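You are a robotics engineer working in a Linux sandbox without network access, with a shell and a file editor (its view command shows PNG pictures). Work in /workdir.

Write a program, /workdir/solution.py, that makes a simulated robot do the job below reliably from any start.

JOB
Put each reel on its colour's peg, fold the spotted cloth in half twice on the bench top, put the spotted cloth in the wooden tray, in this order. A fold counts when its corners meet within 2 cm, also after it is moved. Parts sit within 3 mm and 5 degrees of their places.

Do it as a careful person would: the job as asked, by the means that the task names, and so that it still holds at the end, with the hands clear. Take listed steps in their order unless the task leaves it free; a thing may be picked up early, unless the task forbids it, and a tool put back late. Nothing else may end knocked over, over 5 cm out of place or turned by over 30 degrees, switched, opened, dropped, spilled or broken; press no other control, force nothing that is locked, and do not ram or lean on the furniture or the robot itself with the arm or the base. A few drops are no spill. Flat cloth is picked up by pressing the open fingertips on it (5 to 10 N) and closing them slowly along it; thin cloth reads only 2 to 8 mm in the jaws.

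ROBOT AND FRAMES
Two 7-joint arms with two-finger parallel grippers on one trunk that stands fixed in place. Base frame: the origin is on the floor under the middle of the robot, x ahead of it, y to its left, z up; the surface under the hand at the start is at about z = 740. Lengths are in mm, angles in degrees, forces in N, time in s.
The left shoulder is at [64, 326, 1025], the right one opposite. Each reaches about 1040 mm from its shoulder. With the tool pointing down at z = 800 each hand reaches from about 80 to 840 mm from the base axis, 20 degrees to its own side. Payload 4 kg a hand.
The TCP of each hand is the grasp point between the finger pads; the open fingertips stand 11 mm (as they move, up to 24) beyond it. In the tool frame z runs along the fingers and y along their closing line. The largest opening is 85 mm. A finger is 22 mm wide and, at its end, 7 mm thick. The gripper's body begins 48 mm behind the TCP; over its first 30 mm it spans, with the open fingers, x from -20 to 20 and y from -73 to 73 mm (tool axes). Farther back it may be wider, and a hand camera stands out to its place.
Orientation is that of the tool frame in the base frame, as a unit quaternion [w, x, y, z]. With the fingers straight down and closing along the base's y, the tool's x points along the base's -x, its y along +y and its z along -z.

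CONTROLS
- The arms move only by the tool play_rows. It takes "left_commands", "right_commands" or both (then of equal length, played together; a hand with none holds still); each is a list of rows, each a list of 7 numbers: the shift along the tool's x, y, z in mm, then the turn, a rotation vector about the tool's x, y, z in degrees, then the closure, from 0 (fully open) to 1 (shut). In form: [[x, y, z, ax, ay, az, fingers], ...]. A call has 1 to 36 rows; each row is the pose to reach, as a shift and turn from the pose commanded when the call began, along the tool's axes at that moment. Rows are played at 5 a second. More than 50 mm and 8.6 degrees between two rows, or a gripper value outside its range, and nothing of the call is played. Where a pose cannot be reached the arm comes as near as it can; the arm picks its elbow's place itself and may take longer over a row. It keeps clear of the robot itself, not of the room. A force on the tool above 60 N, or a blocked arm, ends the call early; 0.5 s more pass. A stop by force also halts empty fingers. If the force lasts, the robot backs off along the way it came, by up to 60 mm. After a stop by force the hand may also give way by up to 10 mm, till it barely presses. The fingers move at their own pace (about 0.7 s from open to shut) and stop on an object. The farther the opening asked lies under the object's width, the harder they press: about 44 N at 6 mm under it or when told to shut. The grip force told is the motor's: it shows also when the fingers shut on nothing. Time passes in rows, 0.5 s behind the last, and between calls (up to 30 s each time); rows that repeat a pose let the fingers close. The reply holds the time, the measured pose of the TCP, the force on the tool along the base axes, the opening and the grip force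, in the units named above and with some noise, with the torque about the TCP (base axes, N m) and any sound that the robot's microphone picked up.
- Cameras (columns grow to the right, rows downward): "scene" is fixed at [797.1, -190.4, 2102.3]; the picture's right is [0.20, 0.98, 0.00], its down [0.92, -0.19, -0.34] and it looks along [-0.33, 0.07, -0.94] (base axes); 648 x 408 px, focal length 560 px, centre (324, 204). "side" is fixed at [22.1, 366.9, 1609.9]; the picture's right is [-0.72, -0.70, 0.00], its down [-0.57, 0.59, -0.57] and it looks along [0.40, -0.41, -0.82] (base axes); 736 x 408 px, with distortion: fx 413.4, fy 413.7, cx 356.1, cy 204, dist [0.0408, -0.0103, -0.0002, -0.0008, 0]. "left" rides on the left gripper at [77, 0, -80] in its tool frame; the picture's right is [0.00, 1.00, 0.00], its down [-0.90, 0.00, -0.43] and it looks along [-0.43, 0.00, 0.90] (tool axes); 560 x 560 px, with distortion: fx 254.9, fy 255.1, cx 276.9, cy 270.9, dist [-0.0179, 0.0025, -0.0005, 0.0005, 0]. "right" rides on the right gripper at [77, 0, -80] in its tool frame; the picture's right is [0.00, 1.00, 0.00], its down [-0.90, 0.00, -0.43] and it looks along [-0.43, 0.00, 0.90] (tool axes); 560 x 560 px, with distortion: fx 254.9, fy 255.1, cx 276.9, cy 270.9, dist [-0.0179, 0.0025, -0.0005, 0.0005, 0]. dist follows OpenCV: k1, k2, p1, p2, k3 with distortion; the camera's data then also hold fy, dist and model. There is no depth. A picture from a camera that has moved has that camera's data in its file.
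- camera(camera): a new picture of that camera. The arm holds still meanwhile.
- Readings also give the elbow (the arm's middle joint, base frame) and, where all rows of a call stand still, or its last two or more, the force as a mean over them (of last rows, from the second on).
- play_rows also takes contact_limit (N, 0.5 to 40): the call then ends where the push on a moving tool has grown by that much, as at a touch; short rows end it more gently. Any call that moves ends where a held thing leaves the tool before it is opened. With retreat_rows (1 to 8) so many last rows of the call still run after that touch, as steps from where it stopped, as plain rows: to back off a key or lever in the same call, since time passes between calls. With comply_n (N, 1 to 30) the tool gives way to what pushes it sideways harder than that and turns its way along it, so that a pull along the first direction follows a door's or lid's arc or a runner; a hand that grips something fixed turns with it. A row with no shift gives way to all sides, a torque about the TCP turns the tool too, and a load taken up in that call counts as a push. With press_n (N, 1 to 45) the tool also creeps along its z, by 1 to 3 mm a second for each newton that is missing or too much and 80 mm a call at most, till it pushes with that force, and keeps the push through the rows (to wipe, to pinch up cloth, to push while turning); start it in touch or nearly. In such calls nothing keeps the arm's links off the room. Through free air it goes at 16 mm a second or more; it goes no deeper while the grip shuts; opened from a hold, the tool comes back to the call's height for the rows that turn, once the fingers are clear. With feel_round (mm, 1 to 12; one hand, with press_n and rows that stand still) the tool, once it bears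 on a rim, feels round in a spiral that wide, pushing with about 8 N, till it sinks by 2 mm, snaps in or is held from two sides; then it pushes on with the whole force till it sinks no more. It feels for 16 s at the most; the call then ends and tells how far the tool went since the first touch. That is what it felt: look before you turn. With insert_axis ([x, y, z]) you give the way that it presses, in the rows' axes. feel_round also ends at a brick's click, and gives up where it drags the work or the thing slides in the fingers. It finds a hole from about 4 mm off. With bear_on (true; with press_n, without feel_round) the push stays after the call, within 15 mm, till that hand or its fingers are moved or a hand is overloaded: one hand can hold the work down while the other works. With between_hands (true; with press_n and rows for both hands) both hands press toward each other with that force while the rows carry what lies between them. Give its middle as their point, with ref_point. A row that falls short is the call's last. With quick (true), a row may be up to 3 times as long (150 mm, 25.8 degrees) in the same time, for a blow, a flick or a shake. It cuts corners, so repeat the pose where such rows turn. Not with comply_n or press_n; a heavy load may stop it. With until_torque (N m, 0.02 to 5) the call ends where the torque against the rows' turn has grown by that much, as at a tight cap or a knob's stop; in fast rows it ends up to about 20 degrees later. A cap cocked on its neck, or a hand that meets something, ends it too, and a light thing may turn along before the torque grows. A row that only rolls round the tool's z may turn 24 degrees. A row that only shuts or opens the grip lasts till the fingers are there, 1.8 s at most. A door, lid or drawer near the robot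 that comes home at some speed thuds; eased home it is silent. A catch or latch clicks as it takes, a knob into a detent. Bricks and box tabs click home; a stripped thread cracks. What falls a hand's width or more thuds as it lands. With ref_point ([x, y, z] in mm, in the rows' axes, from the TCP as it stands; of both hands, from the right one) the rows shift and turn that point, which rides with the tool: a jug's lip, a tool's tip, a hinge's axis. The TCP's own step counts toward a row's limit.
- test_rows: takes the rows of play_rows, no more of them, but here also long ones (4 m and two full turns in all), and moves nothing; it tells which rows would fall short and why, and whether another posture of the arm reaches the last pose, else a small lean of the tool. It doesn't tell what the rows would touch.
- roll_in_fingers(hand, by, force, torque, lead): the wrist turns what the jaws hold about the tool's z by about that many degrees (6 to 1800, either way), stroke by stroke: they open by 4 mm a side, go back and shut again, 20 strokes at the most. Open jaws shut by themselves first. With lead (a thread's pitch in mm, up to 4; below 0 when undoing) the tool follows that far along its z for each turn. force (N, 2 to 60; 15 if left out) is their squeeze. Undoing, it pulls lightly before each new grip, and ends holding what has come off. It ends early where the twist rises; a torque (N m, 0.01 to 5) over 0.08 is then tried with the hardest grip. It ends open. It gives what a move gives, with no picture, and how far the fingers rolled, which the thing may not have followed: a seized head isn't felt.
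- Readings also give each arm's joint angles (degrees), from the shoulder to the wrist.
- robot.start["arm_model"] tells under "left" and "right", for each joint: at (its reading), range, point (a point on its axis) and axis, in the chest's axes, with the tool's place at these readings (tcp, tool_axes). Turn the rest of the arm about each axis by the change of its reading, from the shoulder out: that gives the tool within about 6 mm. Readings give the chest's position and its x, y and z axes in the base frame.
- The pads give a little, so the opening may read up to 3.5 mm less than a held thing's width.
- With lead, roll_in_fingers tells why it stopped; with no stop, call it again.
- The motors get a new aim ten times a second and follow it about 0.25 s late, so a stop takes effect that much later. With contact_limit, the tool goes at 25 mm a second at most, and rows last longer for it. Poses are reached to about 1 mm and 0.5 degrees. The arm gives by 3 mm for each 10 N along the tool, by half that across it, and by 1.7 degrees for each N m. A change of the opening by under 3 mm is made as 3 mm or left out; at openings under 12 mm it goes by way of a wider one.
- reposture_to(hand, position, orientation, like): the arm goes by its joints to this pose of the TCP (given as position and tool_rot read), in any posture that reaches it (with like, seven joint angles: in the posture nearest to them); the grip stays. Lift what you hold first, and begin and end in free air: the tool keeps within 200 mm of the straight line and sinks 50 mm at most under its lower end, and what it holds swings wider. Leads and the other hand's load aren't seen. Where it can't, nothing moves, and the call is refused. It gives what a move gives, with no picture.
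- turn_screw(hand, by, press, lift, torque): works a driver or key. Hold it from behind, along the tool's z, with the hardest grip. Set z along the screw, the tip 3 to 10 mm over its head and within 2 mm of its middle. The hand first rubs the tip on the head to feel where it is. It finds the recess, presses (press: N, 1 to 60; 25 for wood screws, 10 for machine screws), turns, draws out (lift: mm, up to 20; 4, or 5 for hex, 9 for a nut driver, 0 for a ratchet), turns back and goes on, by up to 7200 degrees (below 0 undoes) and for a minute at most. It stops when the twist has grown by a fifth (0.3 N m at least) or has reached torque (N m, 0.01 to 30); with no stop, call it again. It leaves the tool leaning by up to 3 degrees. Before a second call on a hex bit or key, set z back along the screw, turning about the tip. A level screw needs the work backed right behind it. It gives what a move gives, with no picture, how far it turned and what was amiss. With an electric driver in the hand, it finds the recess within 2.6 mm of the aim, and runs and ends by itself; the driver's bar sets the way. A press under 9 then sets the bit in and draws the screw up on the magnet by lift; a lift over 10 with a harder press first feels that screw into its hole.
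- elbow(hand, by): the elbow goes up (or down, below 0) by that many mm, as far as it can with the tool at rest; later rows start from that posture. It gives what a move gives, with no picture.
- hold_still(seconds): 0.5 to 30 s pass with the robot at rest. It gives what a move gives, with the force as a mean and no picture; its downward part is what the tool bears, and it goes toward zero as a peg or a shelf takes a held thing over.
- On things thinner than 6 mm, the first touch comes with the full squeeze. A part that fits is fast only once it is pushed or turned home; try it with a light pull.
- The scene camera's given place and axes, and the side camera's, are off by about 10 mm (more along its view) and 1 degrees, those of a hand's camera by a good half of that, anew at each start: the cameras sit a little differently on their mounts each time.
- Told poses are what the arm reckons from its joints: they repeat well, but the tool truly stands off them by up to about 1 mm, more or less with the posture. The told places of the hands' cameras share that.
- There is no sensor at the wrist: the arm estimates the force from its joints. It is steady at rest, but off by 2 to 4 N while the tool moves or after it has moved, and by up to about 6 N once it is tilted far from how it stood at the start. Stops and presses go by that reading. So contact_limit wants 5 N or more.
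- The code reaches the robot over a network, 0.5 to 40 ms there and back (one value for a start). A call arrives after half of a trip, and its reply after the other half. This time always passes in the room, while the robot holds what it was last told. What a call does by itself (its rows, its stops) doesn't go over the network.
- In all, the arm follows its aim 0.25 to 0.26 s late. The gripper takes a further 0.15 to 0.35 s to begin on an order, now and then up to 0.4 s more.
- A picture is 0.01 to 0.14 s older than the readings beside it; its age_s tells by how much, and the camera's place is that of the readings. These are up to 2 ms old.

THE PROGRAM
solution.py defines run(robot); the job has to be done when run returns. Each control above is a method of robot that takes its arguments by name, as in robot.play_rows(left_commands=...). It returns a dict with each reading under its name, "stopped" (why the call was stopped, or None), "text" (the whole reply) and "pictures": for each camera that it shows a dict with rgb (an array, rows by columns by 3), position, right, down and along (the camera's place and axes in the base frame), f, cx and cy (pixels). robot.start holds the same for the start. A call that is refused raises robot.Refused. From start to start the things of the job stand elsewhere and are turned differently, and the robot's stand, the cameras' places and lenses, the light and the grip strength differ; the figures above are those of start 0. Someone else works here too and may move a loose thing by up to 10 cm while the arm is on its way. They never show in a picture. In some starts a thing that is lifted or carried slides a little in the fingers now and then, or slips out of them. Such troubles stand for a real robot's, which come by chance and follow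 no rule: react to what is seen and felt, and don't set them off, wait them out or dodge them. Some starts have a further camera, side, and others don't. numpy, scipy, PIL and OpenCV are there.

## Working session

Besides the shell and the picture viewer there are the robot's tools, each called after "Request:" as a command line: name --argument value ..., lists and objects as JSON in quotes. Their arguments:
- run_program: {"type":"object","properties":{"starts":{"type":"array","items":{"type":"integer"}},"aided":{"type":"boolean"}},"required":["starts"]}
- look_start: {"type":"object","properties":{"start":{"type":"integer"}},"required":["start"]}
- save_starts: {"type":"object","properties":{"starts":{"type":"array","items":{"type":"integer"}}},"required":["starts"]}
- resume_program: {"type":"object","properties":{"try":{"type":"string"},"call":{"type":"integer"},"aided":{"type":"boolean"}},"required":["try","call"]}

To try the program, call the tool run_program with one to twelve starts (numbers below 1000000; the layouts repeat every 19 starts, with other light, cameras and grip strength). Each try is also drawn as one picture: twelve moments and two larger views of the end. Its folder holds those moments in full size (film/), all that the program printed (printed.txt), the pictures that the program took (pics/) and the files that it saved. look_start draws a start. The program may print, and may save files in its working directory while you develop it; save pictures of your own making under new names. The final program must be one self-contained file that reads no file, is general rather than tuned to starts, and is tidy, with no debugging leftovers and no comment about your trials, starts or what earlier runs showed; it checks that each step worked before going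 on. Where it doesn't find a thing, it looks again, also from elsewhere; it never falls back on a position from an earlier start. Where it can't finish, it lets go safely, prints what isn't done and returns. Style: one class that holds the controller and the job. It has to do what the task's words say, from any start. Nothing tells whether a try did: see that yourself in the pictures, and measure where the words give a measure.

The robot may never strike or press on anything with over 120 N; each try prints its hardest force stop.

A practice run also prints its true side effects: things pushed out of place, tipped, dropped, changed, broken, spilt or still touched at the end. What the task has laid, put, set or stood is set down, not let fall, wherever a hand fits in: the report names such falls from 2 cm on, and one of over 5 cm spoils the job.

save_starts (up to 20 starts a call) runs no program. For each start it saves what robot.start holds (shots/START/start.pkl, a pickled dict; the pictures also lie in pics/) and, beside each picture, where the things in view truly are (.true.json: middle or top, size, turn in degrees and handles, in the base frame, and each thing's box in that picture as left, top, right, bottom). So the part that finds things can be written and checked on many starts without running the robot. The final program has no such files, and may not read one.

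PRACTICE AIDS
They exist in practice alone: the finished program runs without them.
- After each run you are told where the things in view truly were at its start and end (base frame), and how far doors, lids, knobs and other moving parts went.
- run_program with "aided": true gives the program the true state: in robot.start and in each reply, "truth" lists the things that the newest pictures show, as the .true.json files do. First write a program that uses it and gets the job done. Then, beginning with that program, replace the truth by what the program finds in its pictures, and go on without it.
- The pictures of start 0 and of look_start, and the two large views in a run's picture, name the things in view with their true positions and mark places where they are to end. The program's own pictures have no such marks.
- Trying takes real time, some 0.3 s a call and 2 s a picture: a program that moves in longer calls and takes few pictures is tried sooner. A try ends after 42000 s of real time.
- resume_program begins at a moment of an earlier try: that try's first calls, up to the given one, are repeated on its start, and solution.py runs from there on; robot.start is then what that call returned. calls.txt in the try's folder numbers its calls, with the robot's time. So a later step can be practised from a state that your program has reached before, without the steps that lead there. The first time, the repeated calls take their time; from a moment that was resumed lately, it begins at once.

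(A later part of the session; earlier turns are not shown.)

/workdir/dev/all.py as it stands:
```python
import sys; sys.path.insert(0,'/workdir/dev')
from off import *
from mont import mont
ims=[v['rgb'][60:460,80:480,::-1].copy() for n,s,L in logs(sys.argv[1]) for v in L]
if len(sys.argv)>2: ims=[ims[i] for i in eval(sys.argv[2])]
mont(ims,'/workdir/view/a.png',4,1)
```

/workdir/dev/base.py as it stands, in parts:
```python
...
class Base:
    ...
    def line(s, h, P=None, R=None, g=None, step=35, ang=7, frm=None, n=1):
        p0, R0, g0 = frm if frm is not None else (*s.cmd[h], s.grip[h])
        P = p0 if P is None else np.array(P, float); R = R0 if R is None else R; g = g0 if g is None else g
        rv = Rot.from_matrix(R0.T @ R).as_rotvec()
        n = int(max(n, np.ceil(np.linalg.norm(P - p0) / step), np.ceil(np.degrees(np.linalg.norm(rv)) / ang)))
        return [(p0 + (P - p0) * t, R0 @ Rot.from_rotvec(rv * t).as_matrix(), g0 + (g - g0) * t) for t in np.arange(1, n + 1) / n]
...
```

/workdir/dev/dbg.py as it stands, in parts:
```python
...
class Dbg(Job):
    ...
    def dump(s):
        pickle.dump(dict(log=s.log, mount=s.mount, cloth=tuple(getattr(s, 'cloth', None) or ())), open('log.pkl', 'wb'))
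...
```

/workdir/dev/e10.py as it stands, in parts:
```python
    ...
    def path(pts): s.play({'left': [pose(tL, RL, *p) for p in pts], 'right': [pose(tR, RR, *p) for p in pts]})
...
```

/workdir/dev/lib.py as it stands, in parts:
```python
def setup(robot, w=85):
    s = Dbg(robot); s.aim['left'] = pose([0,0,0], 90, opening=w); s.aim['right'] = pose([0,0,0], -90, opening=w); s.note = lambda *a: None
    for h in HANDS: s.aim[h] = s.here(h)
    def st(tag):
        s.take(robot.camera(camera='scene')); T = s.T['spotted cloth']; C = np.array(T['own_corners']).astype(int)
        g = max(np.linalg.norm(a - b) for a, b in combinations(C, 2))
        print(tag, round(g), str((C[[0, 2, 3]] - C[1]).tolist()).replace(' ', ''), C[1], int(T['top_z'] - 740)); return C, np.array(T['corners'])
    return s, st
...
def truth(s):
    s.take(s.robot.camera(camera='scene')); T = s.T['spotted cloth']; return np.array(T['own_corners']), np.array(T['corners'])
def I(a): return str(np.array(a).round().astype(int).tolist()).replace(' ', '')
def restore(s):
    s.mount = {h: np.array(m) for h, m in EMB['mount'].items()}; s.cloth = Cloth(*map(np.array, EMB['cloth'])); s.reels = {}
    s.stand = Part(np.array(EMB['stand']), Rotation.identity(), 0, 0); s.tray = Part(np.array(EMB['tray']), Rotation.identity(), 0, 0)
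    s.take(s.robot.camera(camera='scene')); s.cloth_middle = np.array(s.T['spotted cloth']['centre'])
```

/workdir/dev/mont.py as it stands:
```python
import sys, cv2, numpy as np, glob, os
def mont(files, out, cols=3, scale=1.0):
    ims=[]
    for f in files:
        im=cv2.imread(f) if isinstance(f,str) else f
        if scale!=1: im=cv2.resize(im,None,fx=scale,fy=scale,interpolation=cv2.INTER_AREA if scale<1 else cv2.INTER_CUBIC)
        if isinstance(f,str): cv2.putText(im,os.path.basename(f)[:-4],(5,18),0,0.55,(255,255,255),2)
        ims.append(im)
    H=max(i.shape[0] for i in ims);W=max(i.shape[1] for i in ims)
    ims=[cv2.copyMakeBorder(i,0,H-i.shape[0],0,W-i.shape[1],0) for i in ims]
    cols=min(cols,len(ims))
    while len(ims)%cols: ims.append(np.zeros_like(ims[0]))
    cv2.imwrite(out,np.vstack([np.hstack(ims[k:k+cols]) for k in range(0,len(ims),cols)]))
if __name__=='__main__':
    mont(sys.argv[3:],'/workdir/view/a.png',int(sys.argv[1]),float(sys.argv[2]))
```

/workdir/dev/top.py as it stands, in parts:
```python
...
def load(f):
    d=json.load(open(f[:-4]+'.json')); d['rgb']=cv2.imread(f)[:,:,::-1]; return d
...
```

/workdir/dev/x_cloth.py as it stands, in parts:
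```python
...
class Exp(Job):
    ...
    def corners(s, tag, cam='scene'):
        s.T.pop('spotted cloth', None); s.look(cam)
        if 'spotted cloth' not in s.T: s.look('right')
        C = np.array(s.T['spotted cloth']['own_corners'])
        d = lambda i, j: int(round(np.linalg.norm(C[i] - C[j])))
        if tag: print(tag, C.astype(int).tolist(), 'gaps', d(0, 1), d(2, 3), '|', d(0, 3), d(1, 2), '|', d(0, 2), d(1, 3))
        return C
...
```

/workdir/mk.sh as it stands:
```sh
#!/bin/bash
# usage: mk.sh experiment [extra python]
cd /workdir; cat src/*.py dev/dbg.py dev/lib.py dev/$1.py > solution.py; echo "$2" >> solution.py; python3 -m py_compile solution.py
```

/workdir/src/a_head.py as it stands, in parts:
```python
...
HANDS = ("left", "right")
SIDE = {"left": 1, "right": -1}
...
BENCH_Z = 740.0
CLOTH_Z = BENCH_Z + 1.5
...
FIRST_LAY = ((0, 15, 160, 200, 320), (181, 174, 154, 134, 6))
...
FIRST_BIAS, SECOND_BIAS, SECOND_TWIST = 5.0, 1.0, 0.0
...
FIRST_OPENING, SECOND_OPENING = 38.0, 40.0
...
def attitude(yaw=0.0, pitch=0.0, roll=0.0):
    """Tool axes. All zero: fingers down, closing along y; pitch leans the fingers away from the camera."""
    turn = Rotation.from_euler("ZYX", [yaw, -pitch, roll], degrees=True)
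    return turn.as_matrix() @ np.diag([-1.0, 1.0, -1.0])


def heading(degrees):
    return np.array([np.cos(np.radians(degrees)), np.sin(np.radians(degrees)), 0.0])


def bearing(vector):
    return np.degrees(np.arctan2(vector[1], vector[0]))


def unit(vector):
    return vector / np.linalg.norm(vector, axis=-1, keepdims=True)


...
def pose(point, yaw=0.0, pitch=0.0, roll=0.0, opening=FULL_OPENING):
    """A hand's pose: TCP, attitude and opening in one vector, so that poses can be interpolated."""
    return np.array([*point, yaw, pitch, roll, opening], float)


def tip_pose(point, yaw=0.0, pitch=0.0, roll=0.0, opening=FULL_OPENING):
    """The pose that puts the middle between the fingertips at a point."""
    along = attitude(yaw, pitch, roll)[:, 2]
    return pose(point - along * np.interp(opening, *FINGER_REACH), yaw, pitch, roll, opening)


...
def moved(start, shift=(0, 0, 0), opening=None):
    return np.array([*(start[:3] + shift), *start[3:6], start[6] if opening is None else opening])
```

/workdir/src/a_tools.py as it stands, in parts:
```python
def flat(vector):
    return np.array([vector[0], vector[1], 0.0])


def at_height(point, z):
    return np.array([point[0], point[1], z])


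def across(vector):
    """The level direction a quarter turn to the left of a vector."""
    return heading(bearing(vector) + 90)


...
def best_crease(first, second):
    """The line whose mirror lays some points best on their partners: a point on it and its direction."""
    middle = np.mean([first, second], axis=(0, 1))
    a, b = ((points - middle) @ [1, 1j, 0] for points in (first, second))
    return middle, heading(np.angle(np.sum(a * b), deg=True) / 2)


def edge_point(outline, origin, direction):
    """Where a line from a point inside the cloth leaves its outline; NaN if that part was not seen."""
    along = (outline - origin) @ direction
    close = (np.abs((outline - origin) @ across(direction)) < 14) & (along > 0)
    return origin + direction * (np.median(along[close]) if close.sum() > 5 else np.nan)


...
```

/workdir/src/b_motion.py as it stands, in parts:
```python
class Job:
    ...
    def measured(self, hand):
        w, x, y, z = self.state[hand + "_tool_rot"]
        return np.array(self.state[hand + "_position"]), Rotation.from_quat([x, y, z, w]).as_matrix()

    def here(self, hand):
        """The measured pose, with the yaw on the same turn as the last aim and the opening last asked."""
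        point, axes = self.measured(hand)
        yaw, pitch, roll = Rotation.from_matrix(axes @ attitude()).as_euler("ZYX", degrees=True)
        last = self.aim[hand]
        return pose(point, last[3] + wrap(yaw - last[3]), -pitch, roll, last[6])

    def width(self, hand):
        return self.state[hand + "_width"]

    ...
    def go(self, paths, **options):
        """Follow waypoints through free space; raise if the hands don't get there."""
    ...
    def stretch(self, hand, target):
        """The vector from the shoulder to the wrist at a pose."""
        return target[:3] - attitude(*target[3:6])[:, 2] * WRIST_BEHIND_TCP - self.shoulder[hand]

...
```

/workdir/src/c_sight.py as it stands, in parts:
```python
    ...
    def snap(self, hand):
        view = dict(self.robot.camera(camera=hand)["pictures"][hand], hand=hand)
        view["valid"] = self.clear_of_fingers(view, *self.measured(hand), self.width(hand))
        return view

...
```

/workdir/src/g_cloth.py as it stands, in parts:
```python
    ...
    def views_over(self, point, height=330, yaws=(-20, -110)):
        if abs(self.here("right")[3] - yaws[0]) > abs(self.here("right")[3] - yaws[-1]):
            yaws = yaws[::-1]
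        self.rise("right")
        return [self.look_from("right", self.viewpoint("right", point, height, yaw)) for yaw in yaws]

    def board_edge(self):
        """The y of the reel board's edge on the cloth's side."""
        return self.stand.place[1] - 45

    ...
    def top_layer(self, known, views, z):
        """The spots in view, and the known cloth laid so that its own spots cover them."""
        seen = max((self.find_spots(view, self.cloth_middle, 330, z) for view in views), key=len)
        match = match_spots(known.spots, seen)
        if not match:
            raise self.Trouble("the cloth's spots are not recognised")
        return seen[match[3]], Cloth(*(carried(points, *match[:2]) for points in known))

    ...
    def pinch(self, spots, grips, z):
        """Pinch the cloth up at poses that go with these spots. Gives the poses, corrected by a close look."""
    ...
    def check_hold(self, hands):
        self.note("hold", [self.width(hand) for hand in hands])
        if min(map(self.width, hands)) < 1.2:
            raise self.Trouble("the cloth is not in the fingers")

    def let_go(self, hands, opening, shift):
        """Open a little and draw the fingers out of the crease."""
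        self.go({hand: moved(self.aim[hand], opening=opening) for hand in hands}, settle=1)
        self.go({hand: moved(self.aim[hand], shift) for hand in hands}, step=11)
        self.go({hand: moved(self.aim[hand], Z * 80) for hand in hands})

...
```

View /workdir/view/a.png

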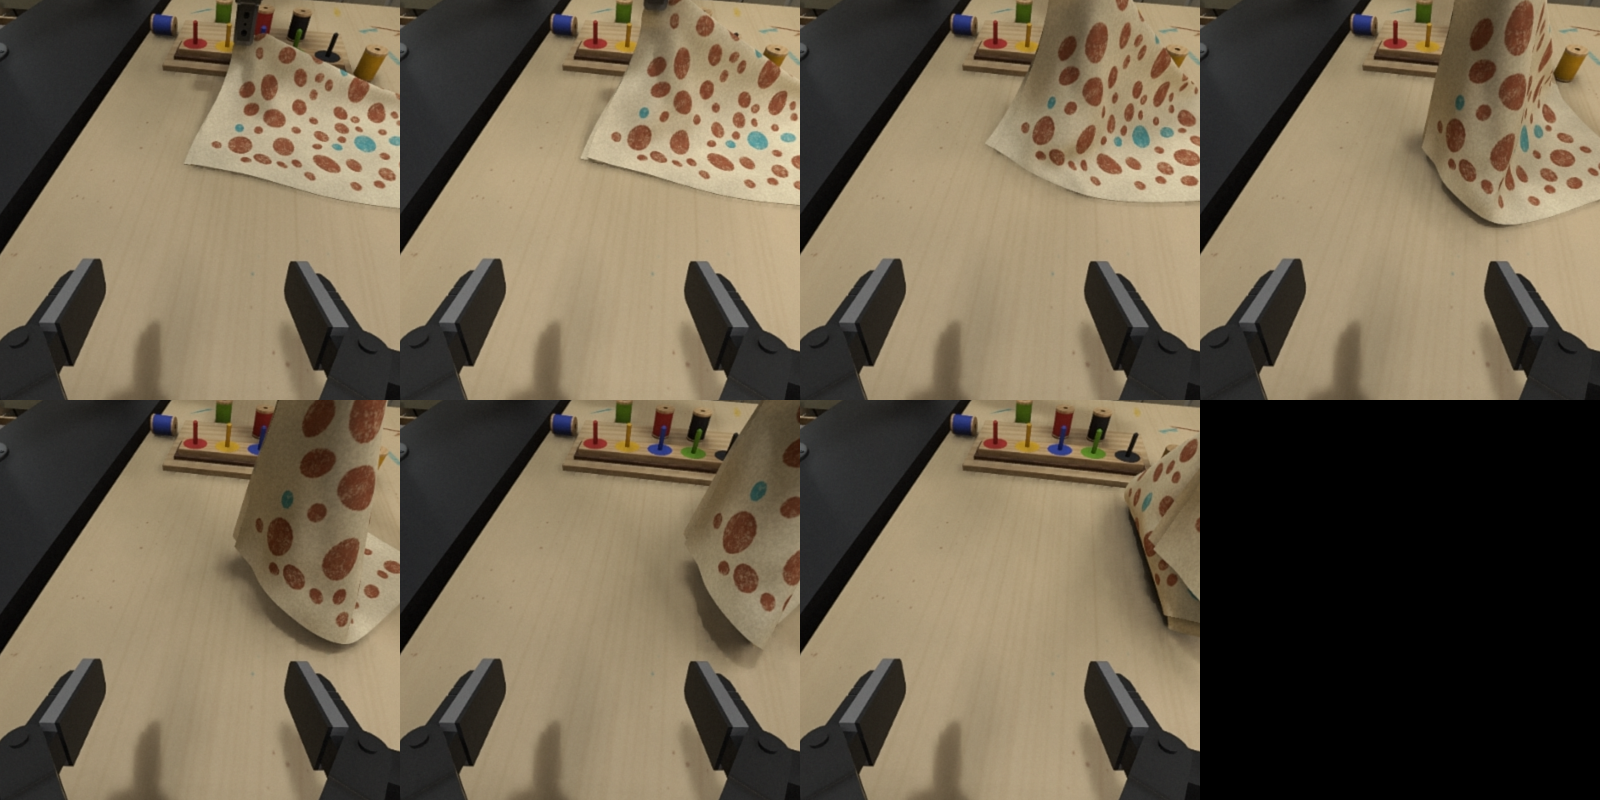

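```bash
cd /workdir && cat > dev/x_q.py <<'EOF'
def lean(self, hand, point, yaw, limit=705):
    toward = unit(flat(point - self.shoulder[hand]))
    ahead, left = toward @ heading(yaw), toward @ heading(yaw + 90)
    poses = [tip_pose(point, yaw, tilt * ahead, tilt * left, 0) for tilt in np.arange(0, 41, 0.5)]
    return next((p for p in poses if np.linalg.norm(self.stretch(hand, p)) < limit), poses[-1])
def fold_left(self, x=650):
    _, cloth = self.top_layer(self.cloth, self.views_over(self.cloth_middle), CLOTH_Z)
    middle, ahead = best_crease(cloth.corners[[0, 3]], cloth.corners[[1, 2]])
    middle = at_height(middle - FIRST_BIAS * across(ahead), BENCH_Z)
    ends = [edge_point(cloth.outline, middle, way) - inset * way for way, inset in ((-ahead, 12), (ahead, 12))]
    grips = {hand: tip_pose(end, bearing(ahead), opening=FIRST_OPENING) for hand, end in zip(HANDS, ends)}
    grips = self.pinch(cloth.spots, grips, CLOTH_Z)
    near, far = (at_height(grips[hand], BENCH_Z) for hand in HANDS)
    middle, half, yaw = (near + far) / 2, np.linalg.norm(far - near) / 2, bearing(far - near)
    start = np.array([x, self.board_edge() - 360, BENCH_Z])
    def follow(way, **options):
        self.go({hand: [lean(self, hand, point - SIDE[hand] * half * heading(yaw), yaw) for point, yaw in way] for hand in HANDS}, **options)
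    top = FIRST_LAY[1][0]
    follow([(middle + Z * z, yaw) for z in (40, top)], step=18)
    follow([(middle + (start - middle) * t + Z * (top + 12 * min(1, 3 * t)), yaw * (1 - t)) for t in np.linspace(0.2, 1, 5)], step=25, settle=3)
    follow([(start + Y * d + Z * np.interp(d, *FIRST_LAY), 0) for d in np.linspace(0, FIRST_LAY[0][-1], 22)], step=30)
    self.let_go(['right'], 16, Z * 32 + Y * 15)
    return start + Y * 320 - X * half
def run(robot):
    s, st = setup(robot); restore(s)
    try:
        A = fold_left(s); C, B = truth(s); print(I(A), I(C))
        s.go({'right': [pose([600, -330, 950], -60), pose([520, -380, 900], -75, -30), pose([490, -330, 830], -80, -60)]}, settle=2)
        for dx, dy, h in ((20, 15, 70), (45, 35, 105), (70, 50, 120), (100, 60, 125)):
            s.go({'left': lean(s, 'left', A + [dx, -dy, h], 0)}, step=15, settle=3); C, B = truth(s); print(dx, -dy, h, I(C - A)); s.snap('right')
    finally: s.dump()
EOF
python3 - <<'EOF'
import sys; sys.path.insert(0,'/workdir/dev')
from off import *
print(attitude(0,0,20)[:,2], attitude(0,20,0)[:,2])
EOF
./mk.sh x_q "$(cat dev/emb3.py)"
```

```text
[ 0.   0.3 -0.9] [ 0.3  0.  -0.9]
```

Request:
resume_program --try "039_start3" --call 45 --aided true

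```text
start 3: the program crashed; ended at 97 s after 13 calls; force stops 0; side effects: cover cloth is still touched; picture: runs/064_start3/film.png
truly, at the start (base frame, mm): red waxed thread reel middle [385.0, 145.0, 769.0], turned -90.0 degrees; yellow waxed thread reel middle [543.0, 57.0, 760.0], turned -76.0 degrees; blue waxed thread reel middle [217.0, 138.0, 754.0], turned -93.0 degrees; green waxed thread reel middle [313.0, 200.0, 760.0], turned -44.0 degrees; black waxed thread reel middle [444.0, 145.0, 769.0], turned -90.0 degrees; spotted cloth middle [462.0, -204.0, 741.0], its own corners [[321.0, -5.0, 741.0], [295.0, -366.0, 741.0], [594.0, -396.0, 741.0], [620.0, -35.0, 742.0]], 100% lying open; bench top top [585.0, -255.0, 740.0], turned -90.0 degrees; sewing tray top [384.0, -513.0, 745.0], turned -85.0 degrees; reel stand middle [385.0, 60.0, 771.0], turned -90.0 degrees; reel board middle [385.0, 100.0, 747.0], turned -90.0 degrees; wooden tray middle [384.0, -513.0, 752.0], turned -85.0 degrees
truly, at the end (base frame, mm): red waxed thread reel middle [385.0, 145.0, 769.0], turned -90.0 degrees; yellow waxed thread reel middle [543.0, 57.0, 760.0], turned -76.0 degrees; blue waxed thread reel middle [217.0, 138.0, 754.0], turned -93.0 degrees; black waxed thread reel middle [444.0, 145.0, 769.0], turned -90.0 degrees; spotted cloth middle [463.0, -206.0, 741.0], its own corners [[319.0, -25.0, 741.0], [300.0, -354.0, 741.0], [600.0, -380.0, 741.0], [618.0, -52.0, 742.0]], 94% lying open; bench top top [585.0, -255.0, 740.0], turned -90.0 degrees; sewing tray top [384.0, -513.0, 745.0], turned -85.0 degrees; reel stand middle [385.0, 60.0, 771.0], turned -90.0 degrees; reel board middle [385.0, 100.0, 747.0], turned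 -90.0 degrees; wooden tray middle [384.0, -513.0, 752.0], turned -85.0 degrees
Traceback (most recent call last):
  File "solution.py", line 1251, in run
    A = fold_left(s); C, B = truth(s); print(I(A), I(C))
  File "solution.py", line 1236, in fold_left
    grips = self.pinch(cloth.spots, grips, CLOTH_Z)
  File "solution.py", line 1056, in pinch
    self.check_hold(grips)
    ~~~~~~~~~~~~~~~^^^^^^^
  File "solution.py", line 1062, in check_hold
    raise self.Trouble("the cloth is not in the fingers")
<run_path>.Job.Trouble: the cloth is not in the fingers
```

```bash
cd /workdir && python3 dev/all.py '064*' '[-4,-3,-2,-1]'; tail -16 runs/064_start3/calls.txt | tr '\n' ';'
```

```text
43 72.3 s camera;44 76.0 s play_rows;45 76.0 s camera;46 76.1 s camera;47 78.8 s play_rows;48 78.8 s camera;49 82.4 s play_rows;50 82.4 s camera;51 87.2 s play_rows;52 87.2 s camera;53 87.3 s camera;54 88.8 s play_rows;55 90.1 s play_rows;56 91.8 s play_rows;57 95.5 s play_rows;58 96.9 s play_rows;
```

View /workdir/view/a.png

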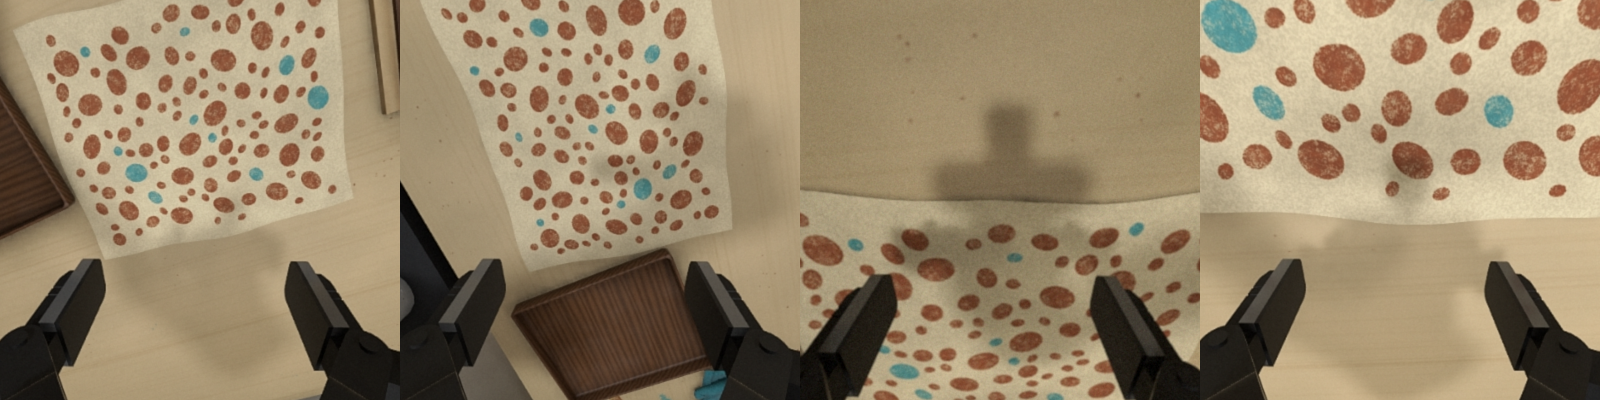

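```bash
cd /workdir && ls runs/064_start3 runs/064_start3/film | tr '\n' ' '; python3 - <<'EOF'
import cv2
im=cv2.imread('/workdir/runs/064_start3/film.png'); print(im.shape)
h=im.shape[0]; cv2.imwrite('/workdir/view/a.png', im[int(h*0.58):])
EOF
grep -h "^hold" runs/0[45]*/printed.txt | sort | uniq -c | sort -rn | head -20
```

```text
runs/064_start3: calls.txt film film.png log.pkl pics printed.txt solution.py  runs/064_start3/film: 00_76s.png 01_76s.png 02_76s.png 03_76s.png 04_82s.png 05_82s.png 06_89s.png 07_89s.png 08_96s.png 09_96s.png 10_97s.png 11_97s.png (1000, 1280, 3)
```

View /workdir/view/a.png

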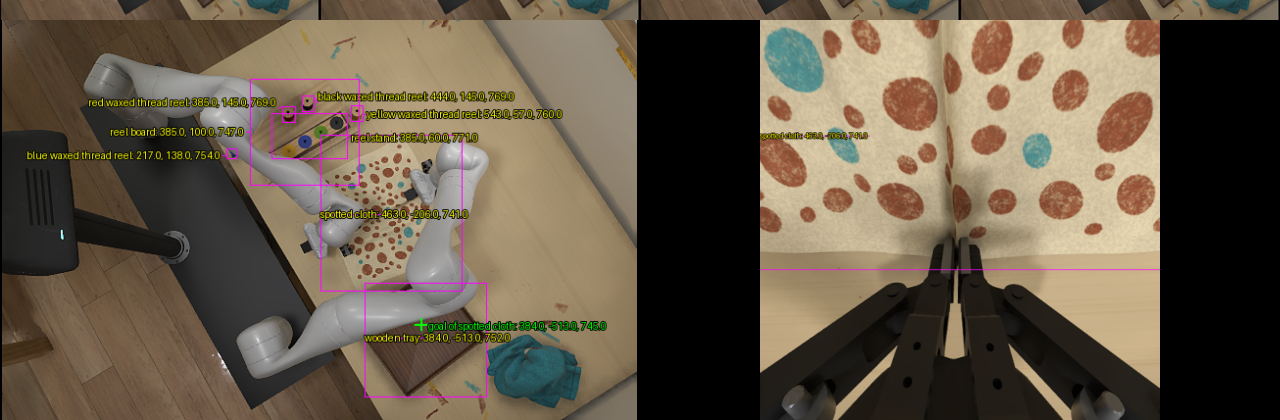

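```bash
cd /workdir && python3 - <<'EOF'
s=open('dev/x_q.py').read()
s=s.replace("    try:\n        A = fold_left","    s.check_hold = lambda hands: print('w', [(s.width(h), s.state[h + '_grip_force']) for h in hands])\n    try:\n        A = fold_left")
s=s.replace("    follow([(middle + Z * z, yaw) for z in (40, top)], step=18)\n","    follow([(middle + Z * z, yaw) for z in (40, top)], step=18); self.check_hold(HANDS)\n")
open('dev/x_q.py','w').write(s)
EOF
./mk.sh x_q "$(cat dev/emb3.py)"
```

```text
(no output)
```

Request:
resume_program --try "039_start3" --call 45 --aided true

```text
start 3: the program ran to its end; ended at 124 s after 33 calls; force stops 0; side effects: cover cloth is still touched; picture: runs/065_start3/film.png
truly, at the start (base frame, mm): red waxed thread reel middle [385.0, 145.0, 769.0], turned -90.0 degrees; yellow waxed thread reel middle [543.0, 57.0, 760.0], turned -76.0 degrees; blue waxed thread reel middle [217.0, 138.0, 754.0], turned -93.0 degrees; green waxed thread reel middle [313.0, 200.0, 760.0], turned -44.0 degrees; black waxed thread reel middle [444.0, 145.0, 769.0], turned -90.0 degrees; spotted cloth middle [462.0, -204.0, 741.0], its own corners [[321.0, -5.0, 741.0], [295.0, -366.0, 741.0], [594.0, -396.0, 741.0], [620.0, -35.0, 742.0]], 100% lying open; bench top top [585.0, -255.0, 740.0], turned -90.0 degrees; sewing tray top [384.0, -513.0, 745.0], turned -85.0 degrees; reel stand middle [385.0, 60.0, 771.0], turned -90.0 degrees; reel board middle [385.0, 100.0, 747.0], turned -90.0 degrees; wooden tray middle [384.0, -513.0, 752.0], turned -85.0 degrees
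truly, at the end (base frame, mm): red waxed thread reel middle [385.0, 145.0, 769.0], turned -90.0 degrees; yellow waxed thread reel middle [543.0, 57.0, 760.0], turned -76.0 degrees; blue waxed thread reel middle [217.0, 138.0, 754.0], turned -93.0 degrees; green waxed thread reel middle [313.0, 200.0, 760.0], turned -44.0 degrees; black waxed thread reel middle [444.0, 145.0, 769.0], turned -90.0 degrees; spotted cloth middle [668.0, -109.0, 762.0], its own corners [[514.0, -122.0, 741.0], [528.0, -137.0, 743.0], [801.0, -192.0, 742.0], [790.0, -184.0, 741.0]], 39% lying open; bench top top [585.0, -255.0, 740.0], turned -90.0 degrees; sewing tray top [384.0, -513.0, 745.0], turned -85.0 degrees; wooden tray middle [384.0, -513.0, 752.0], turned -85.0 degrees; reel stand middle [385.0, 60.0, 771.0], turned -90.0 degrees; reel board middle [385.0, 100.0, 747.0], turned -90.0 degrees; teal t-shirt middle [579.0, -746.0, 772.0], its own corners (two of the hem, then the upper outer ends) [[492.0, -753.0, 742.0], [564.0, -741.0, 741.0], [624.0, -844.0, 741.0], [520.0, -670.0, 741.0]], the middle of its top edge [666.0, -769.0, 742.0], 21% lying open
w [(0.7, 30.7), (2.2, 30.9)]
w [(0.7, 31.1), (2.2, 31.1)]
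[510,-25,740] [[493,-193,741],[504,-195,743],[803,-191,742],[792,-183,741]]
20 -15 70 [[-20,-161,1],[-9,-164,4],[291,-167,2],[280,-159,1]]
45 -35 105 [[-21,-145,1],[-8,-152,10],[291,-167,2],[280,-159,1]]
70 -50 120 [[-13,-123,1],[0,-131,2],[291,-167,2],[280,-159,1]]
100 -60 125 [[4,-97,1],[18,-112,3],[291,-167,2],[280,-159,1]]
```

```bash
cd /workdir && python3 dev/all.py '065*' '[-4,-3,-2,-1]'; tail -22 runs/065_start3/calls.txt | tr '\n' ';'
```

```text
57 95.5 s play_rows;58 96.9 s play_rows;59 99.6 s play_rows;60 103.0 s play_rows;61 108.2 s play_rows;62 109.2 s play_rows;63 110.5 s play_rows;64 111.6 s play_rows;65 111.6 s camera;66 116.5 s play_rows;67 118.7 s play_rows;68 118.7 s camera;69 118.7 s camera;70 120.7 s play_rows;71 120.7 s camera;72 120.7 s camera;73 122.5 s play_rows;74 122.5 s camera;75 122.5 s camera;76 124.3 s play_rows;77 124.3 s camera;78 124.3 s camera;
```

View /workdir/view/a.png

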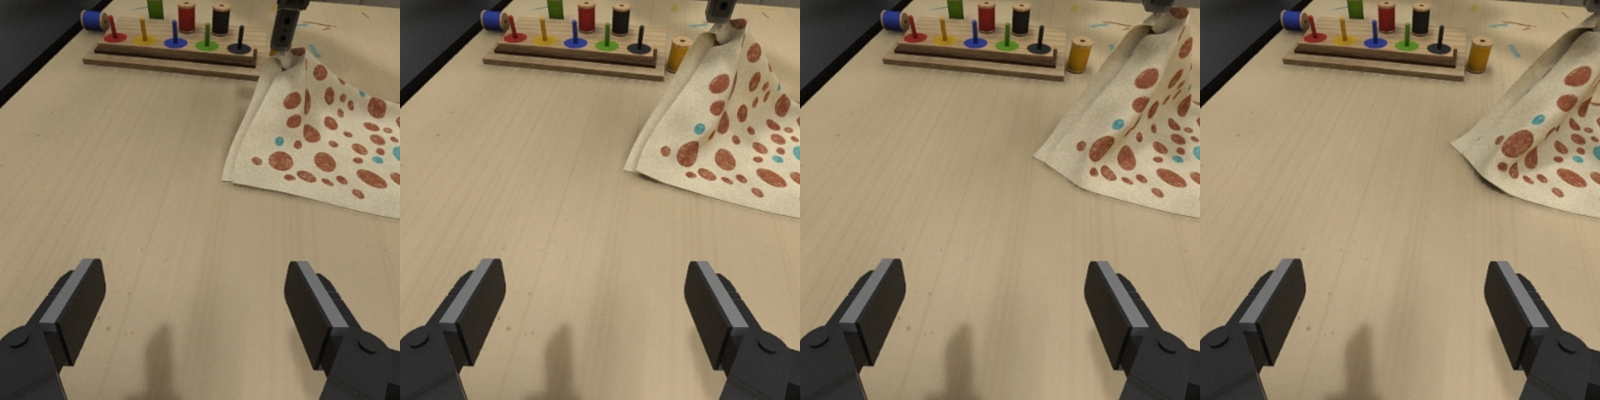

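```bash
cd /workdir && cat > dev/x_u.py <<'EOF'
P = dict(TH=-15, DOWN=20, DEPTH=24, UP=20, H=208, DX=30, DY=140)
def run(robot):
    s, st = setup(robot); restore(s); s.aim['left'][6] = 0; s.aim['left'][3] = 0; globals().update(P)
    try:
        A = at_height(s.here('left'), 740); C, B = truth(s); print(I(A), I(C))
        yaw, pitch = TH - 180, DOWN - 90; f = attitude(yaw, pitch)[:, 2]
        s.go({'right': [pose([500, -330, 900], -90, -10), pose([480, -300, 900], yaw, -10), tip_pose(A + [-75, -120, 80], yaw, pitch)]})
        s.go({'left': [tip_pose(A + [DX * t, -DY * t ** 2, H * np.sin(t * np.pi / 2)], 0, 0, 0, 0) for t in np.linspace(.2, 1, 5)]}, step=15, settle=4)
        C, B = truth(s); print(I(C - A)); s.snap('right')
        c = C[:2].mean(0); hem = unit(A + [DX - 12, -DY, H] - c); p = c + hem * UP
        s.go({'right': tip_pose(p - 25 * f, yaw, pitch)}, settle=2); s.snap('right')
        q = tip_pose(p + DEPTH * f, yaw, pitch, 0, 0)
        s.go({'right': moved(q, opening=70)}, step=12, settle=2); s.snap('right')
        s.go({'right': q}, least=6, settle=4); s.snap('right')
        C, B = truth(s); t, R = s.measured('right'); print('w', s.width('right'), I((C[:2] - t) @ R - [0, 0, 24]))
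    finally: s.dump()
EOF
./mk.sh x_u "$(cat dev/emb3.py)"
```

```text
(no output)
```

Request:
resume_program --try "065_start3" --call 66 --aided true

```text
start 3: the program ran to its end; ended at 136 s after 13 calls; force stops 0; side effects: cover cloth is still touched; picture: runs/066_start3/film.png
truly, at the start (base frame, mm): red waxed thread reel middle [385.0, 145.0, 769.0], turned -90.0 degrees; yellow waxed thread reel middle [543.0, 57.0, 760.0], turned -76.0 degrees; blue waxed thread reel middle [217.0, 138.0, 754.0], turned -93.0 degrees; green waxed thread reel middle [313.0, 200.0, 760.0], turned -44.0 degrees; black waxed thread reel middle [444.0, 145.0, 769.0], turned -90.0 degrees; spotted cloth middle [462.0, -204.0, 741.0], its own corners [[321.0, -5.0, 741.0], [295.0, -366.0, 741.0], [594.0, -396.0, 741.0], [620.0, -35.0, 742.0]], 100% lying open; bench top top [585.0, -255.0, 740.0], turned -90.0 degrees; sewing tray top [384.0, -513.0, 745.0], turned -85.0 degrees; reel stand middle [385.0, 60.0, 771.0], turned -90.0 degrees; reel board middle [385.0, 100.0, 747.0], turned -90.0 degrees; wooden tray middle [384.0, -513.0, 752.0], turned -85.0 degrees
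truly, at the end (base frame, mm): red waxed thread reel middle [385.0, 145.0, 769.0], turned -90.0 degrees; yellow waxed thread reel middle [543.0, 57.0, 760.0], turned -76.0 degrees; blue waxed thread reel middle [217.0, 138.0, 754.0], turned -93.0 degrees; green waxed thread reel middle [313.0, 200.0, 760.0], turned -44.0 degrees; black waxed thread reel middle [444.0, 145.0, 769.0], turned -90.0 degrees; spotted cloth middle [596.0, -143.0, 808.0], its own corners [[496.0, -147.0, 790.0], [522.0, -163.0, 795.0], [725.0, -142.0, 742.0], [711.0, -141.0, 741.0]], 24% lying open; bench top top [585.0, -255.0, 740.0], turned -90.0 degrees; sewing tray top [384.0, -513.0, 745.0], turned -85.0 degrees; reel stand middle [385.0, 60.0, 771.0], turned -90.0 degrees; reel board middle [385.0, 100.0, 747.0], turned -90.0 degrees; wooden tray middle [384.0, -513.0, 752.0], turned -85.0 degrees
[510,-25,740] [[493,-193,741],[504,-195,743],[803,-191,742],[792,-183,741]]
[[-11,-102,50],[-2,-165,56],[215,-117,2],[201,-116,1]]
w 2.2 [[-26,-8,-29],[-11,1,-3]]
```

```bash
cd /workdir && python3 dev/all.py '066*'; tail -12 runs/066_start3/calls.txt | tr '\n' ';'
```

```text
68 116.6 s camera;69 125.2 s play_rows;70 130.8 s play_rows;71 130.8 s camera;72 130.9 s camera;73 132.2 s play_rows;74 132.2 s camera;75 133.8 s play_rows;76 133.8 s camera;77 136.4 s play_rows;78 136.4 s camera;79 136.4 s camera;
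```

View /workdir/view/a.png

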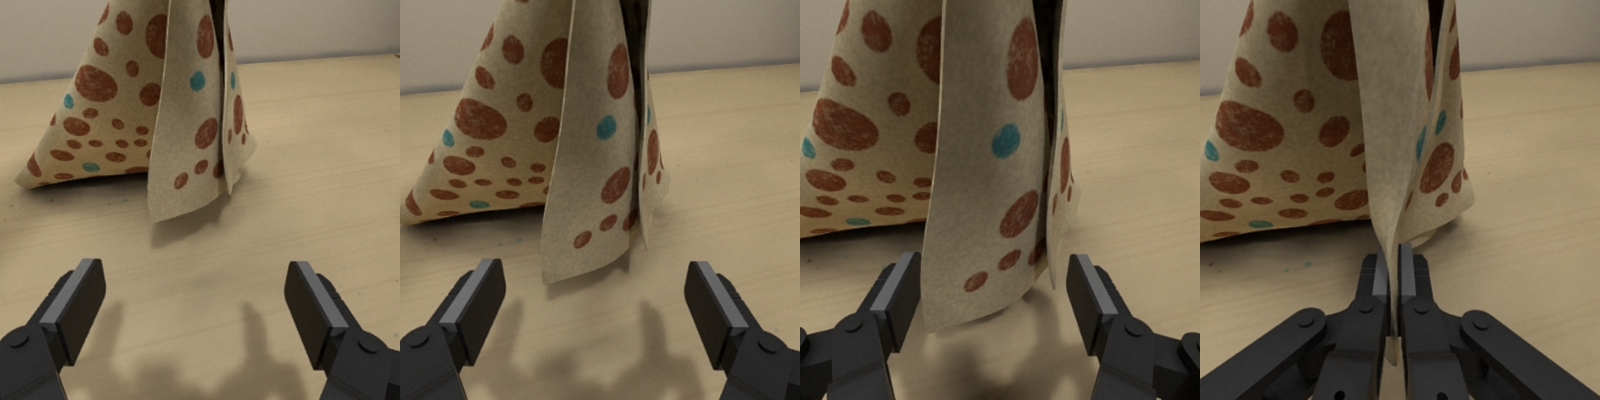

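```bash
cd /workdir && cat > dev/x_u.py <<'EOF'
P = dict(YAW=-114, PITCH=-38, ROLL=40, DEPTH=30, UP=52, H=108, DX=35, DY=30, GAP=12, W=50)
def run(robot):
    s, st = setup(robot); restore(s); s.aim['left'][6] = 0; s.aim['left'][3] = 0; globals().update(P)
    try:
        A = at_height(s.here('left'), 740); C, B = truth(s); print(I(A), I(C))
        _, n, f = attitude(YAW, PITCH, ROLL).T
        s.go({'left': [tip_pose(A + [DX * t, -DY * t ** 2, H * t], 0, 0, -20 * t, 0) for t in np.linspace(.2, 1, 5)]}, step=15, settle=4)
        C, B = truth(s); print(I(C - A))
        c = C[0]; hem = unit(A + [DX - 12, -DY, H + 5] - c); p = c + hem * UP
        jaw = lambda point, w: tip_pose(point + n * w / 2, YAW, PITCH, ROLL, w)
        tip = p + DEPTH * f - GAP * n; print(I(tip))
        s.go({'right': [pose([520, -300, 860], -100, -40, 15), jaw(tip - 50 * f - 15 * Y, W)]}, settle=2); s.snap('right')
        s.go({'right': [jaw(tip - 45 * f, W), jaw(tip, W)]}, step=12, settle=2); s.snap('right')
        s.go({'right': jaw(tip + n * GAP / 2, 0)}, least=6, settle=4); s.snap('right')
        C, B = truth(s); t, R = s.measured('right'); print('w', s.width('right'), I((C[:2] - t) @ R - [0, 0, 24]))
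        s.go({h: moved(s.aim[h], Z * 50) for h in HANDS}, step=15, settle=3); s.snap('right')
        C, B = truth(s); t, R = s.measured('right'); print('w', s.width('right'), I((C[:2] - t) @ R - [0, 0, 24]))
    finally: s.dump()
EOF
./mk.sh x_u "$(cat dev/emb3.py)"
```

```text
(no output)
```

Request:
resume_program --try "065_start3" --call 66 --aided true

```text
start 3: the program crashed; ended at 123 s after 5 calls; force stops 0; side effects: cover cloth is still touched; picture: runs/067_start3/film.png
truly, at the start (base frame, mm): red waxed thread reel middle [385.0, 145.0, 769.0], turned -90.0 degrees; yellow waxed thread reel middle [543.0, 57.0, 760.0], turned -76.0 degrees; blue waxed thread reel middle [217.0, 138.0, 754.0], turned -93.0 degrees; green waxed thread reel middle [313.0, 200.0, 760.0], turned -44.0 degrees; black waxed thread reel middle [444.0, 145.0, 769.0], turned -90.0 degrees; spotted cloth middle [462.0, -204.0, 741.0], its own corners [[321.0, -5.0, 741.0], [295.0, -366.0, 741.0], [594.0, -396.0, 741.0], [620.0, -35.0, 742.0]], 100% lying open; bench top top [585.0, -255.0, 740.0], turned -90.0 degrees; sewing tray top [384.0, -513.0, 745.0], turned -85.0 degrees; reel stand middle [385.0, 60.0, 771.0], turned -90.0 degrees; reel board middle [385.0, 100.0, 747.0], turned -90.0 degrees; wooden tray middle [384.0, -513.0, 752.0], turned -85.0 degrees
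truly, at the end (base frame, mm): red waxed thread reel middle [385.0, 145.0, 769.0], turned -90.0 degrees; yellow waxed thread reel middle [543.0, 57.0, 760.0], turned -76.0 degrees; blue waxed thread reel middle [217.0, 138.0, 754.0], turned -93.0 degrees; green waxed thread reel middle [313.0, 200.0, 760.0], turned -44.0 degrees; black waxed thread reel middle [444.0, 145.0, 769.0], turned -90.0 degrees; spotted cloth middle [654.0, -104.0, 759.0], its own corners [[487.0, -167.0, 741.0], [500.0, -171.0, 746.0], [798.0, -193.0, 742.0], [787.0, -185.0, 741.0]], 46% lying open; bench top top [585.0, -255.0, 740.0], turned -90.0 degrees; sewing tray top [384.0, -513.0, 745.0], turned -85.0 degrees; reel stand middle [385.0, 60.0, 771.0], turned -90.0 degrees; reel board middle [385.0, 100.0, 747.0], turned -90.0 degrees; wooden tray middle [384.0, -513.0, 752.0], turned -85.0 degrees
[510,-25,740] [[493,-193,741],[504,-195,743],[803,-191,742],[792,-183,741]]
[[-23,-143,1],[-10,-146,6],[288,-168,2],[277,-160,1]]
[518,-119,752]
Traceback (most recent call last):
  File "solution.py", line 1236, in run
    s.go({'right': [pose([520, -300, 860], -100, -40, 15), jaw(tip - 50 * f - 15 * Y, W)]}, settle=2); s.snap('right')
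    ~~~~^^^^^^^^^^^^^^^^^^^^^^^^^^^^^^^^^^^^^^^^^^^^^^^^^^^^^^^^^^^^^^^^^^^^^^^^^^^^^^^^^^^^^^^^^^^^^
  File "solution.py", line 363, in go
    raise self.Trouble(f"a move ended early ({stop})")
<run_path>.Job.Trouble: a move ended early (out of reach)
```

```bash
cd /workdir && python3 dev/all.py '067*'; tail -12 runs/067_start3/calls.txt | tr '\n' ';'
```

```text
60 103.0 s play_rows;61 108.2 s play_rows;62 109.2 s play_rows;63 110.5 s play_rows;64 111.6 s play_rows;65 111.6 s camera;66 116.5 s play_rows;67 116.6 s camera;68 116.6 s camera;69 119.9 s play_rows;70 120.0 s camera;71 123.1 s play_rows;Traceback (most recent call last):
  File "/workdir/dev/all.py", line 6, in <module>
    mont(ims,'/workdir/view/a.png',4,1)
    ~~~~^^^^^^^^^^^^^^^^^^^^^^^^^^^^^^^
  File "/workdir/dev/mont.py", line 9, in mont
    H=max(i.shape[0] for i in ims);W=max(i.shape[1] for i in ims)
ValueError: max() iterable argument is empty
```

View /workdir/view/a.png

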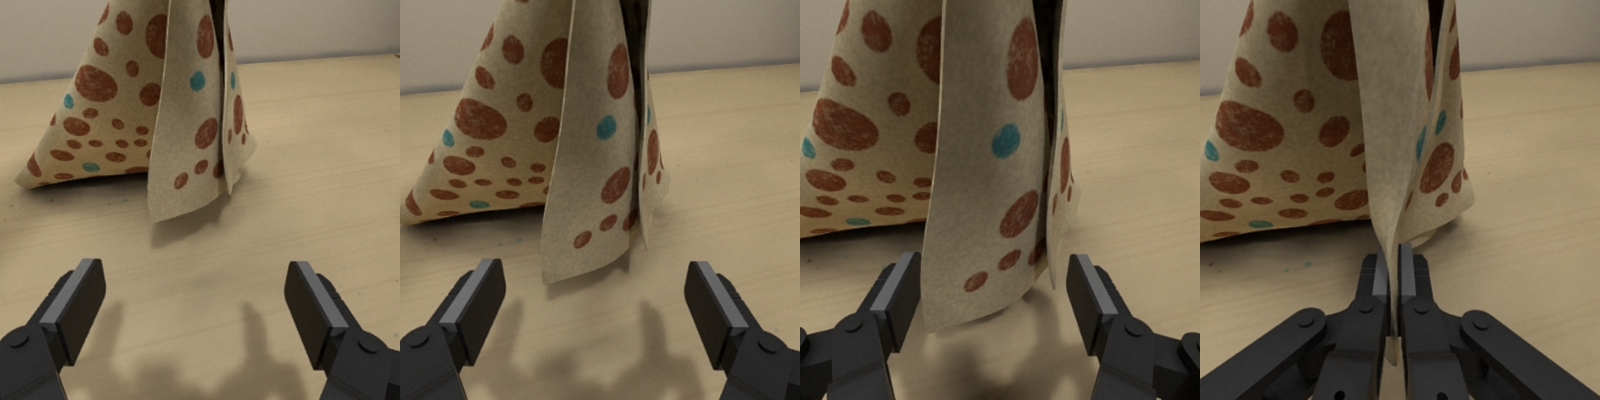

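```bash
cd /workdir && python3 - <<'EOF'
import json,glob
for st in range(19):
    T={}
    for f in glob.glob(f'shots/{st}/pics/*.true.json'):
        d=json.load(open(f)); d=d if isinstance(d,list) else d.get('things',d)
        for t in d: T[t['name']]=t
    c=lambda n:[int(v) for v in (T[n].get('centre') or T[n].get('top'))[:2]] if n in T else None
    oth={n[:14]:c(n) for n in T if not any(k in n for k in ('reel','spotted','tray','bench'))}
    print(st,'stand',c('reel stand'),'tray',c('wooden tray'),'cloth',c('spotted cloth'),'bench',c('bench top'),T.get('bench top',{}).get('size'),oth)
EOF
```

```text
0 stand [435, 160] tray [391, -423] cloth [501, -94] bench [635, -155] [1260.0, 790.0] {}
1 stand [485, 10] tray [491, -572] cloth [568, -244] bench [685, -305] [1260.0, 790.0] {}
2 stand [485, 60] tray [494, -509] cloth [536, -180] bench [685, -255] [1260.0, 790.0] {}
3 stand [385, 60] tray [384, -513] cloth [462, -204] bench [585, -255] [1260.0, 790.0] {}
4 stand [385, 56] tray None cloth [420, -163] bench [585, -255] [1260.0, 790.0] {}
5 stand [385, 60] tray [329, -539] cloth [450, -199] bench [585, -255] [1260.0, 790.0] {}
6 stand [435, 60] tray [445, -515] cloth [511, -200] bench [635, -255] [1260.0, 790.0] {}
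7 stand [435, 110] tray [470, -455] cloth [489, -204] bench [635, -205] [1260.0, 790.0] {}
8 stand [435, 160] tray [436, -404] cloth [524, -117] bench [635, -155] [1260.0, 790.0] {}
9 stand [485, 160] tray None cloth [543, -103] bench [685, -155] [1260.0, 790.0] {}
10 stand [384, 134] tray None cloth [441, -107] bench [585, -205] [1260.0, 790.0] {}
11 stand [435, 110] tray [405, -511] cloth [455, -145] bench [635, -205] [1260.0, 790.0] {}
12 stand [385, 110] tray None cloth [454, -183] bench [585, -205] [1260.0, 790.0] {}
13 stand [485, 10] tray [441, -555] cloth [553, -245] bench [685, -305] [1260.0, 790.0] {}
14 stand [485, 60] tray None cloth [497, -232] bench [685, -255] [1260.0, 790.0] {}
15 stand [535, 160] tray [511, -425] cloth [588, -108] bench [735, -155] [1260.0, 790.0] {}
16 stand [435, 105] tray None cloth [478, -113] bench [635, -205] [1260.0, 790.0] {}
17 stand [535, 60] tray None cloth [559, -215] bench [735, -255] [1260.0, 790.0] {}
18 stand [535, 10] tray [497, -576] cloth [526, -290] bench [735, -305] [1260.0, 790.0] {}
```

```bash
cd /workdir && python3 - <<'EOF'
import sys; sys.path.insert(0,'dev')
import cv2,json,numpy as np
from mont import mont
ims=[]
for st in range(19):
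    im=cv2.imread(f'shots/{st}/pics/000_scene.png'); c=json.load(open(f'shots/{st}/pics/000_scene.json'))
    import glob
    T={t['name']:t for f in glob.glob(f'shots/{st}/pics/*.true.json') for t in (lambda d:d if isinstance(d,list) else d.get('things',d))(json.load(open(f)))}
    b=(T['bench top'].get('centre') or T['bench top']['top'])
    x,y=np.mgrid[1180:150:-5,b[1]+650:b[1]-650:-5]; P=np.stack([x,y,0*x+740],-1)-np.array(c['position'])
    q=P@np.array([c['right'],c['down'],c['along']]).T
    o=cv2.remap(im,(c['cx']+c['f']*q[...,0]/q[...,2]).astype('f'),(c['cy']+c['f']*q[...,1]/q[...,2]).astype('f'),1)
    cv2.line(o,(0,60),(260,60),(0,0,255),1); cv2.putText(o,str(st),(2,12),0,.45,(0,255,255),1); ims.append(o)
mont(ims,'view/a.png',5,1)
EOF
```

```text
(no output)
```

View /workdir/view/a.png

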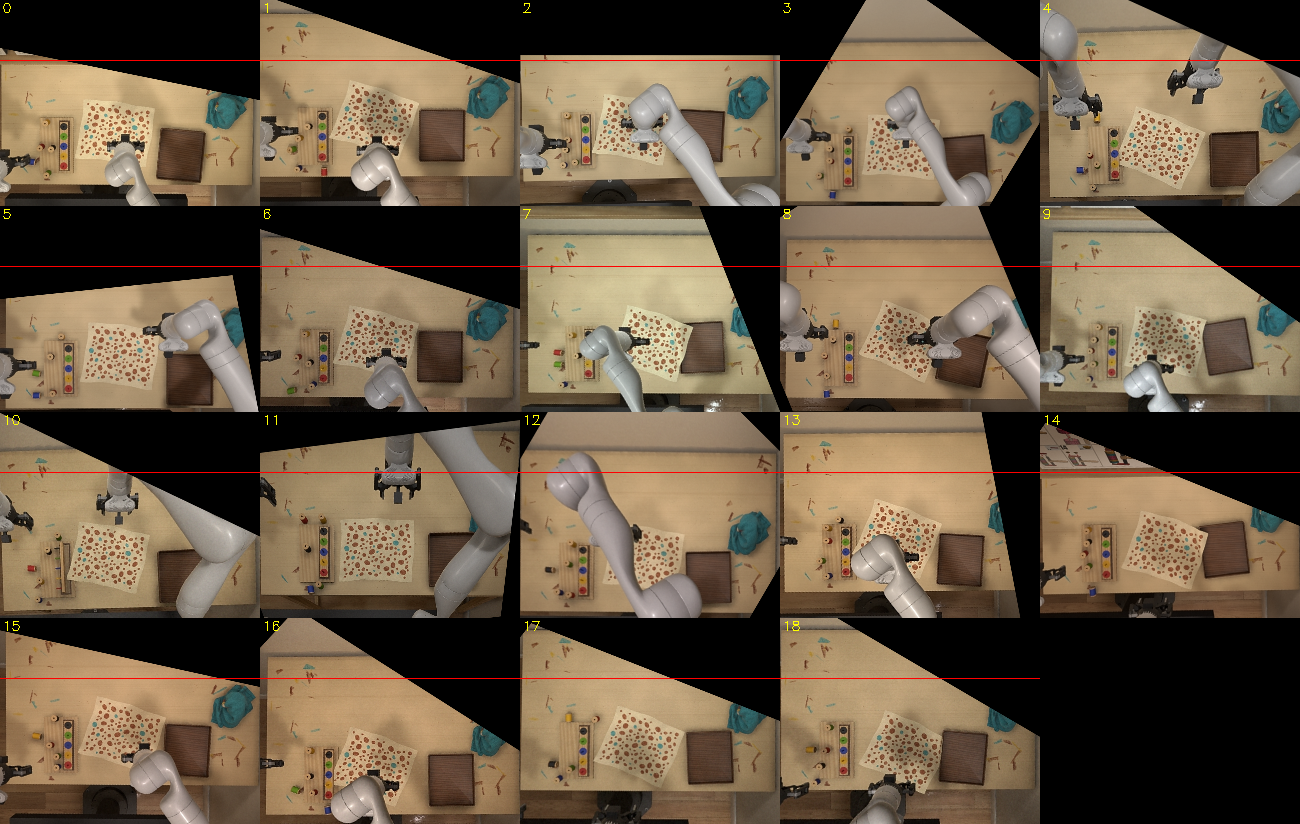

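```bash
cd /workdir && python3 - <<'EOF'
s=open('dev/x_q.py').read()
s=s[:s.index('def run(robot)')].replace("((-ahead, 12), (ahead, 12))","((-ahead, 17), (ahead, 17))").replace("x=650","x=695")
open('dev/x_q.py','w').write(s)
u=open('dev/x_u.py').read()
u=u.replace("s.aim['left'][6] = 0; s.aim['left'][3] = 0; ","s.check_hold = lambda hands: print('w', [s.width(h) for h in hands]); ")
u=u.replace("A = at_height(s.here('left'), 740); C, B","A = fold_left(s); C, B").replace("[520, -300, 860]","[570, -300, 860]").replace("tip - 50 * f - 15 * Y","tip - 45 * f + 12 * n").replace("tip - 45 * f, W","tip - 40 * f, W")
open('dev/x_u.py','w').write(u)
EOF
./mk.sh x_u "$(cat dev/emb3.py dev/x_q.py)"
```

```text
(no output)
```

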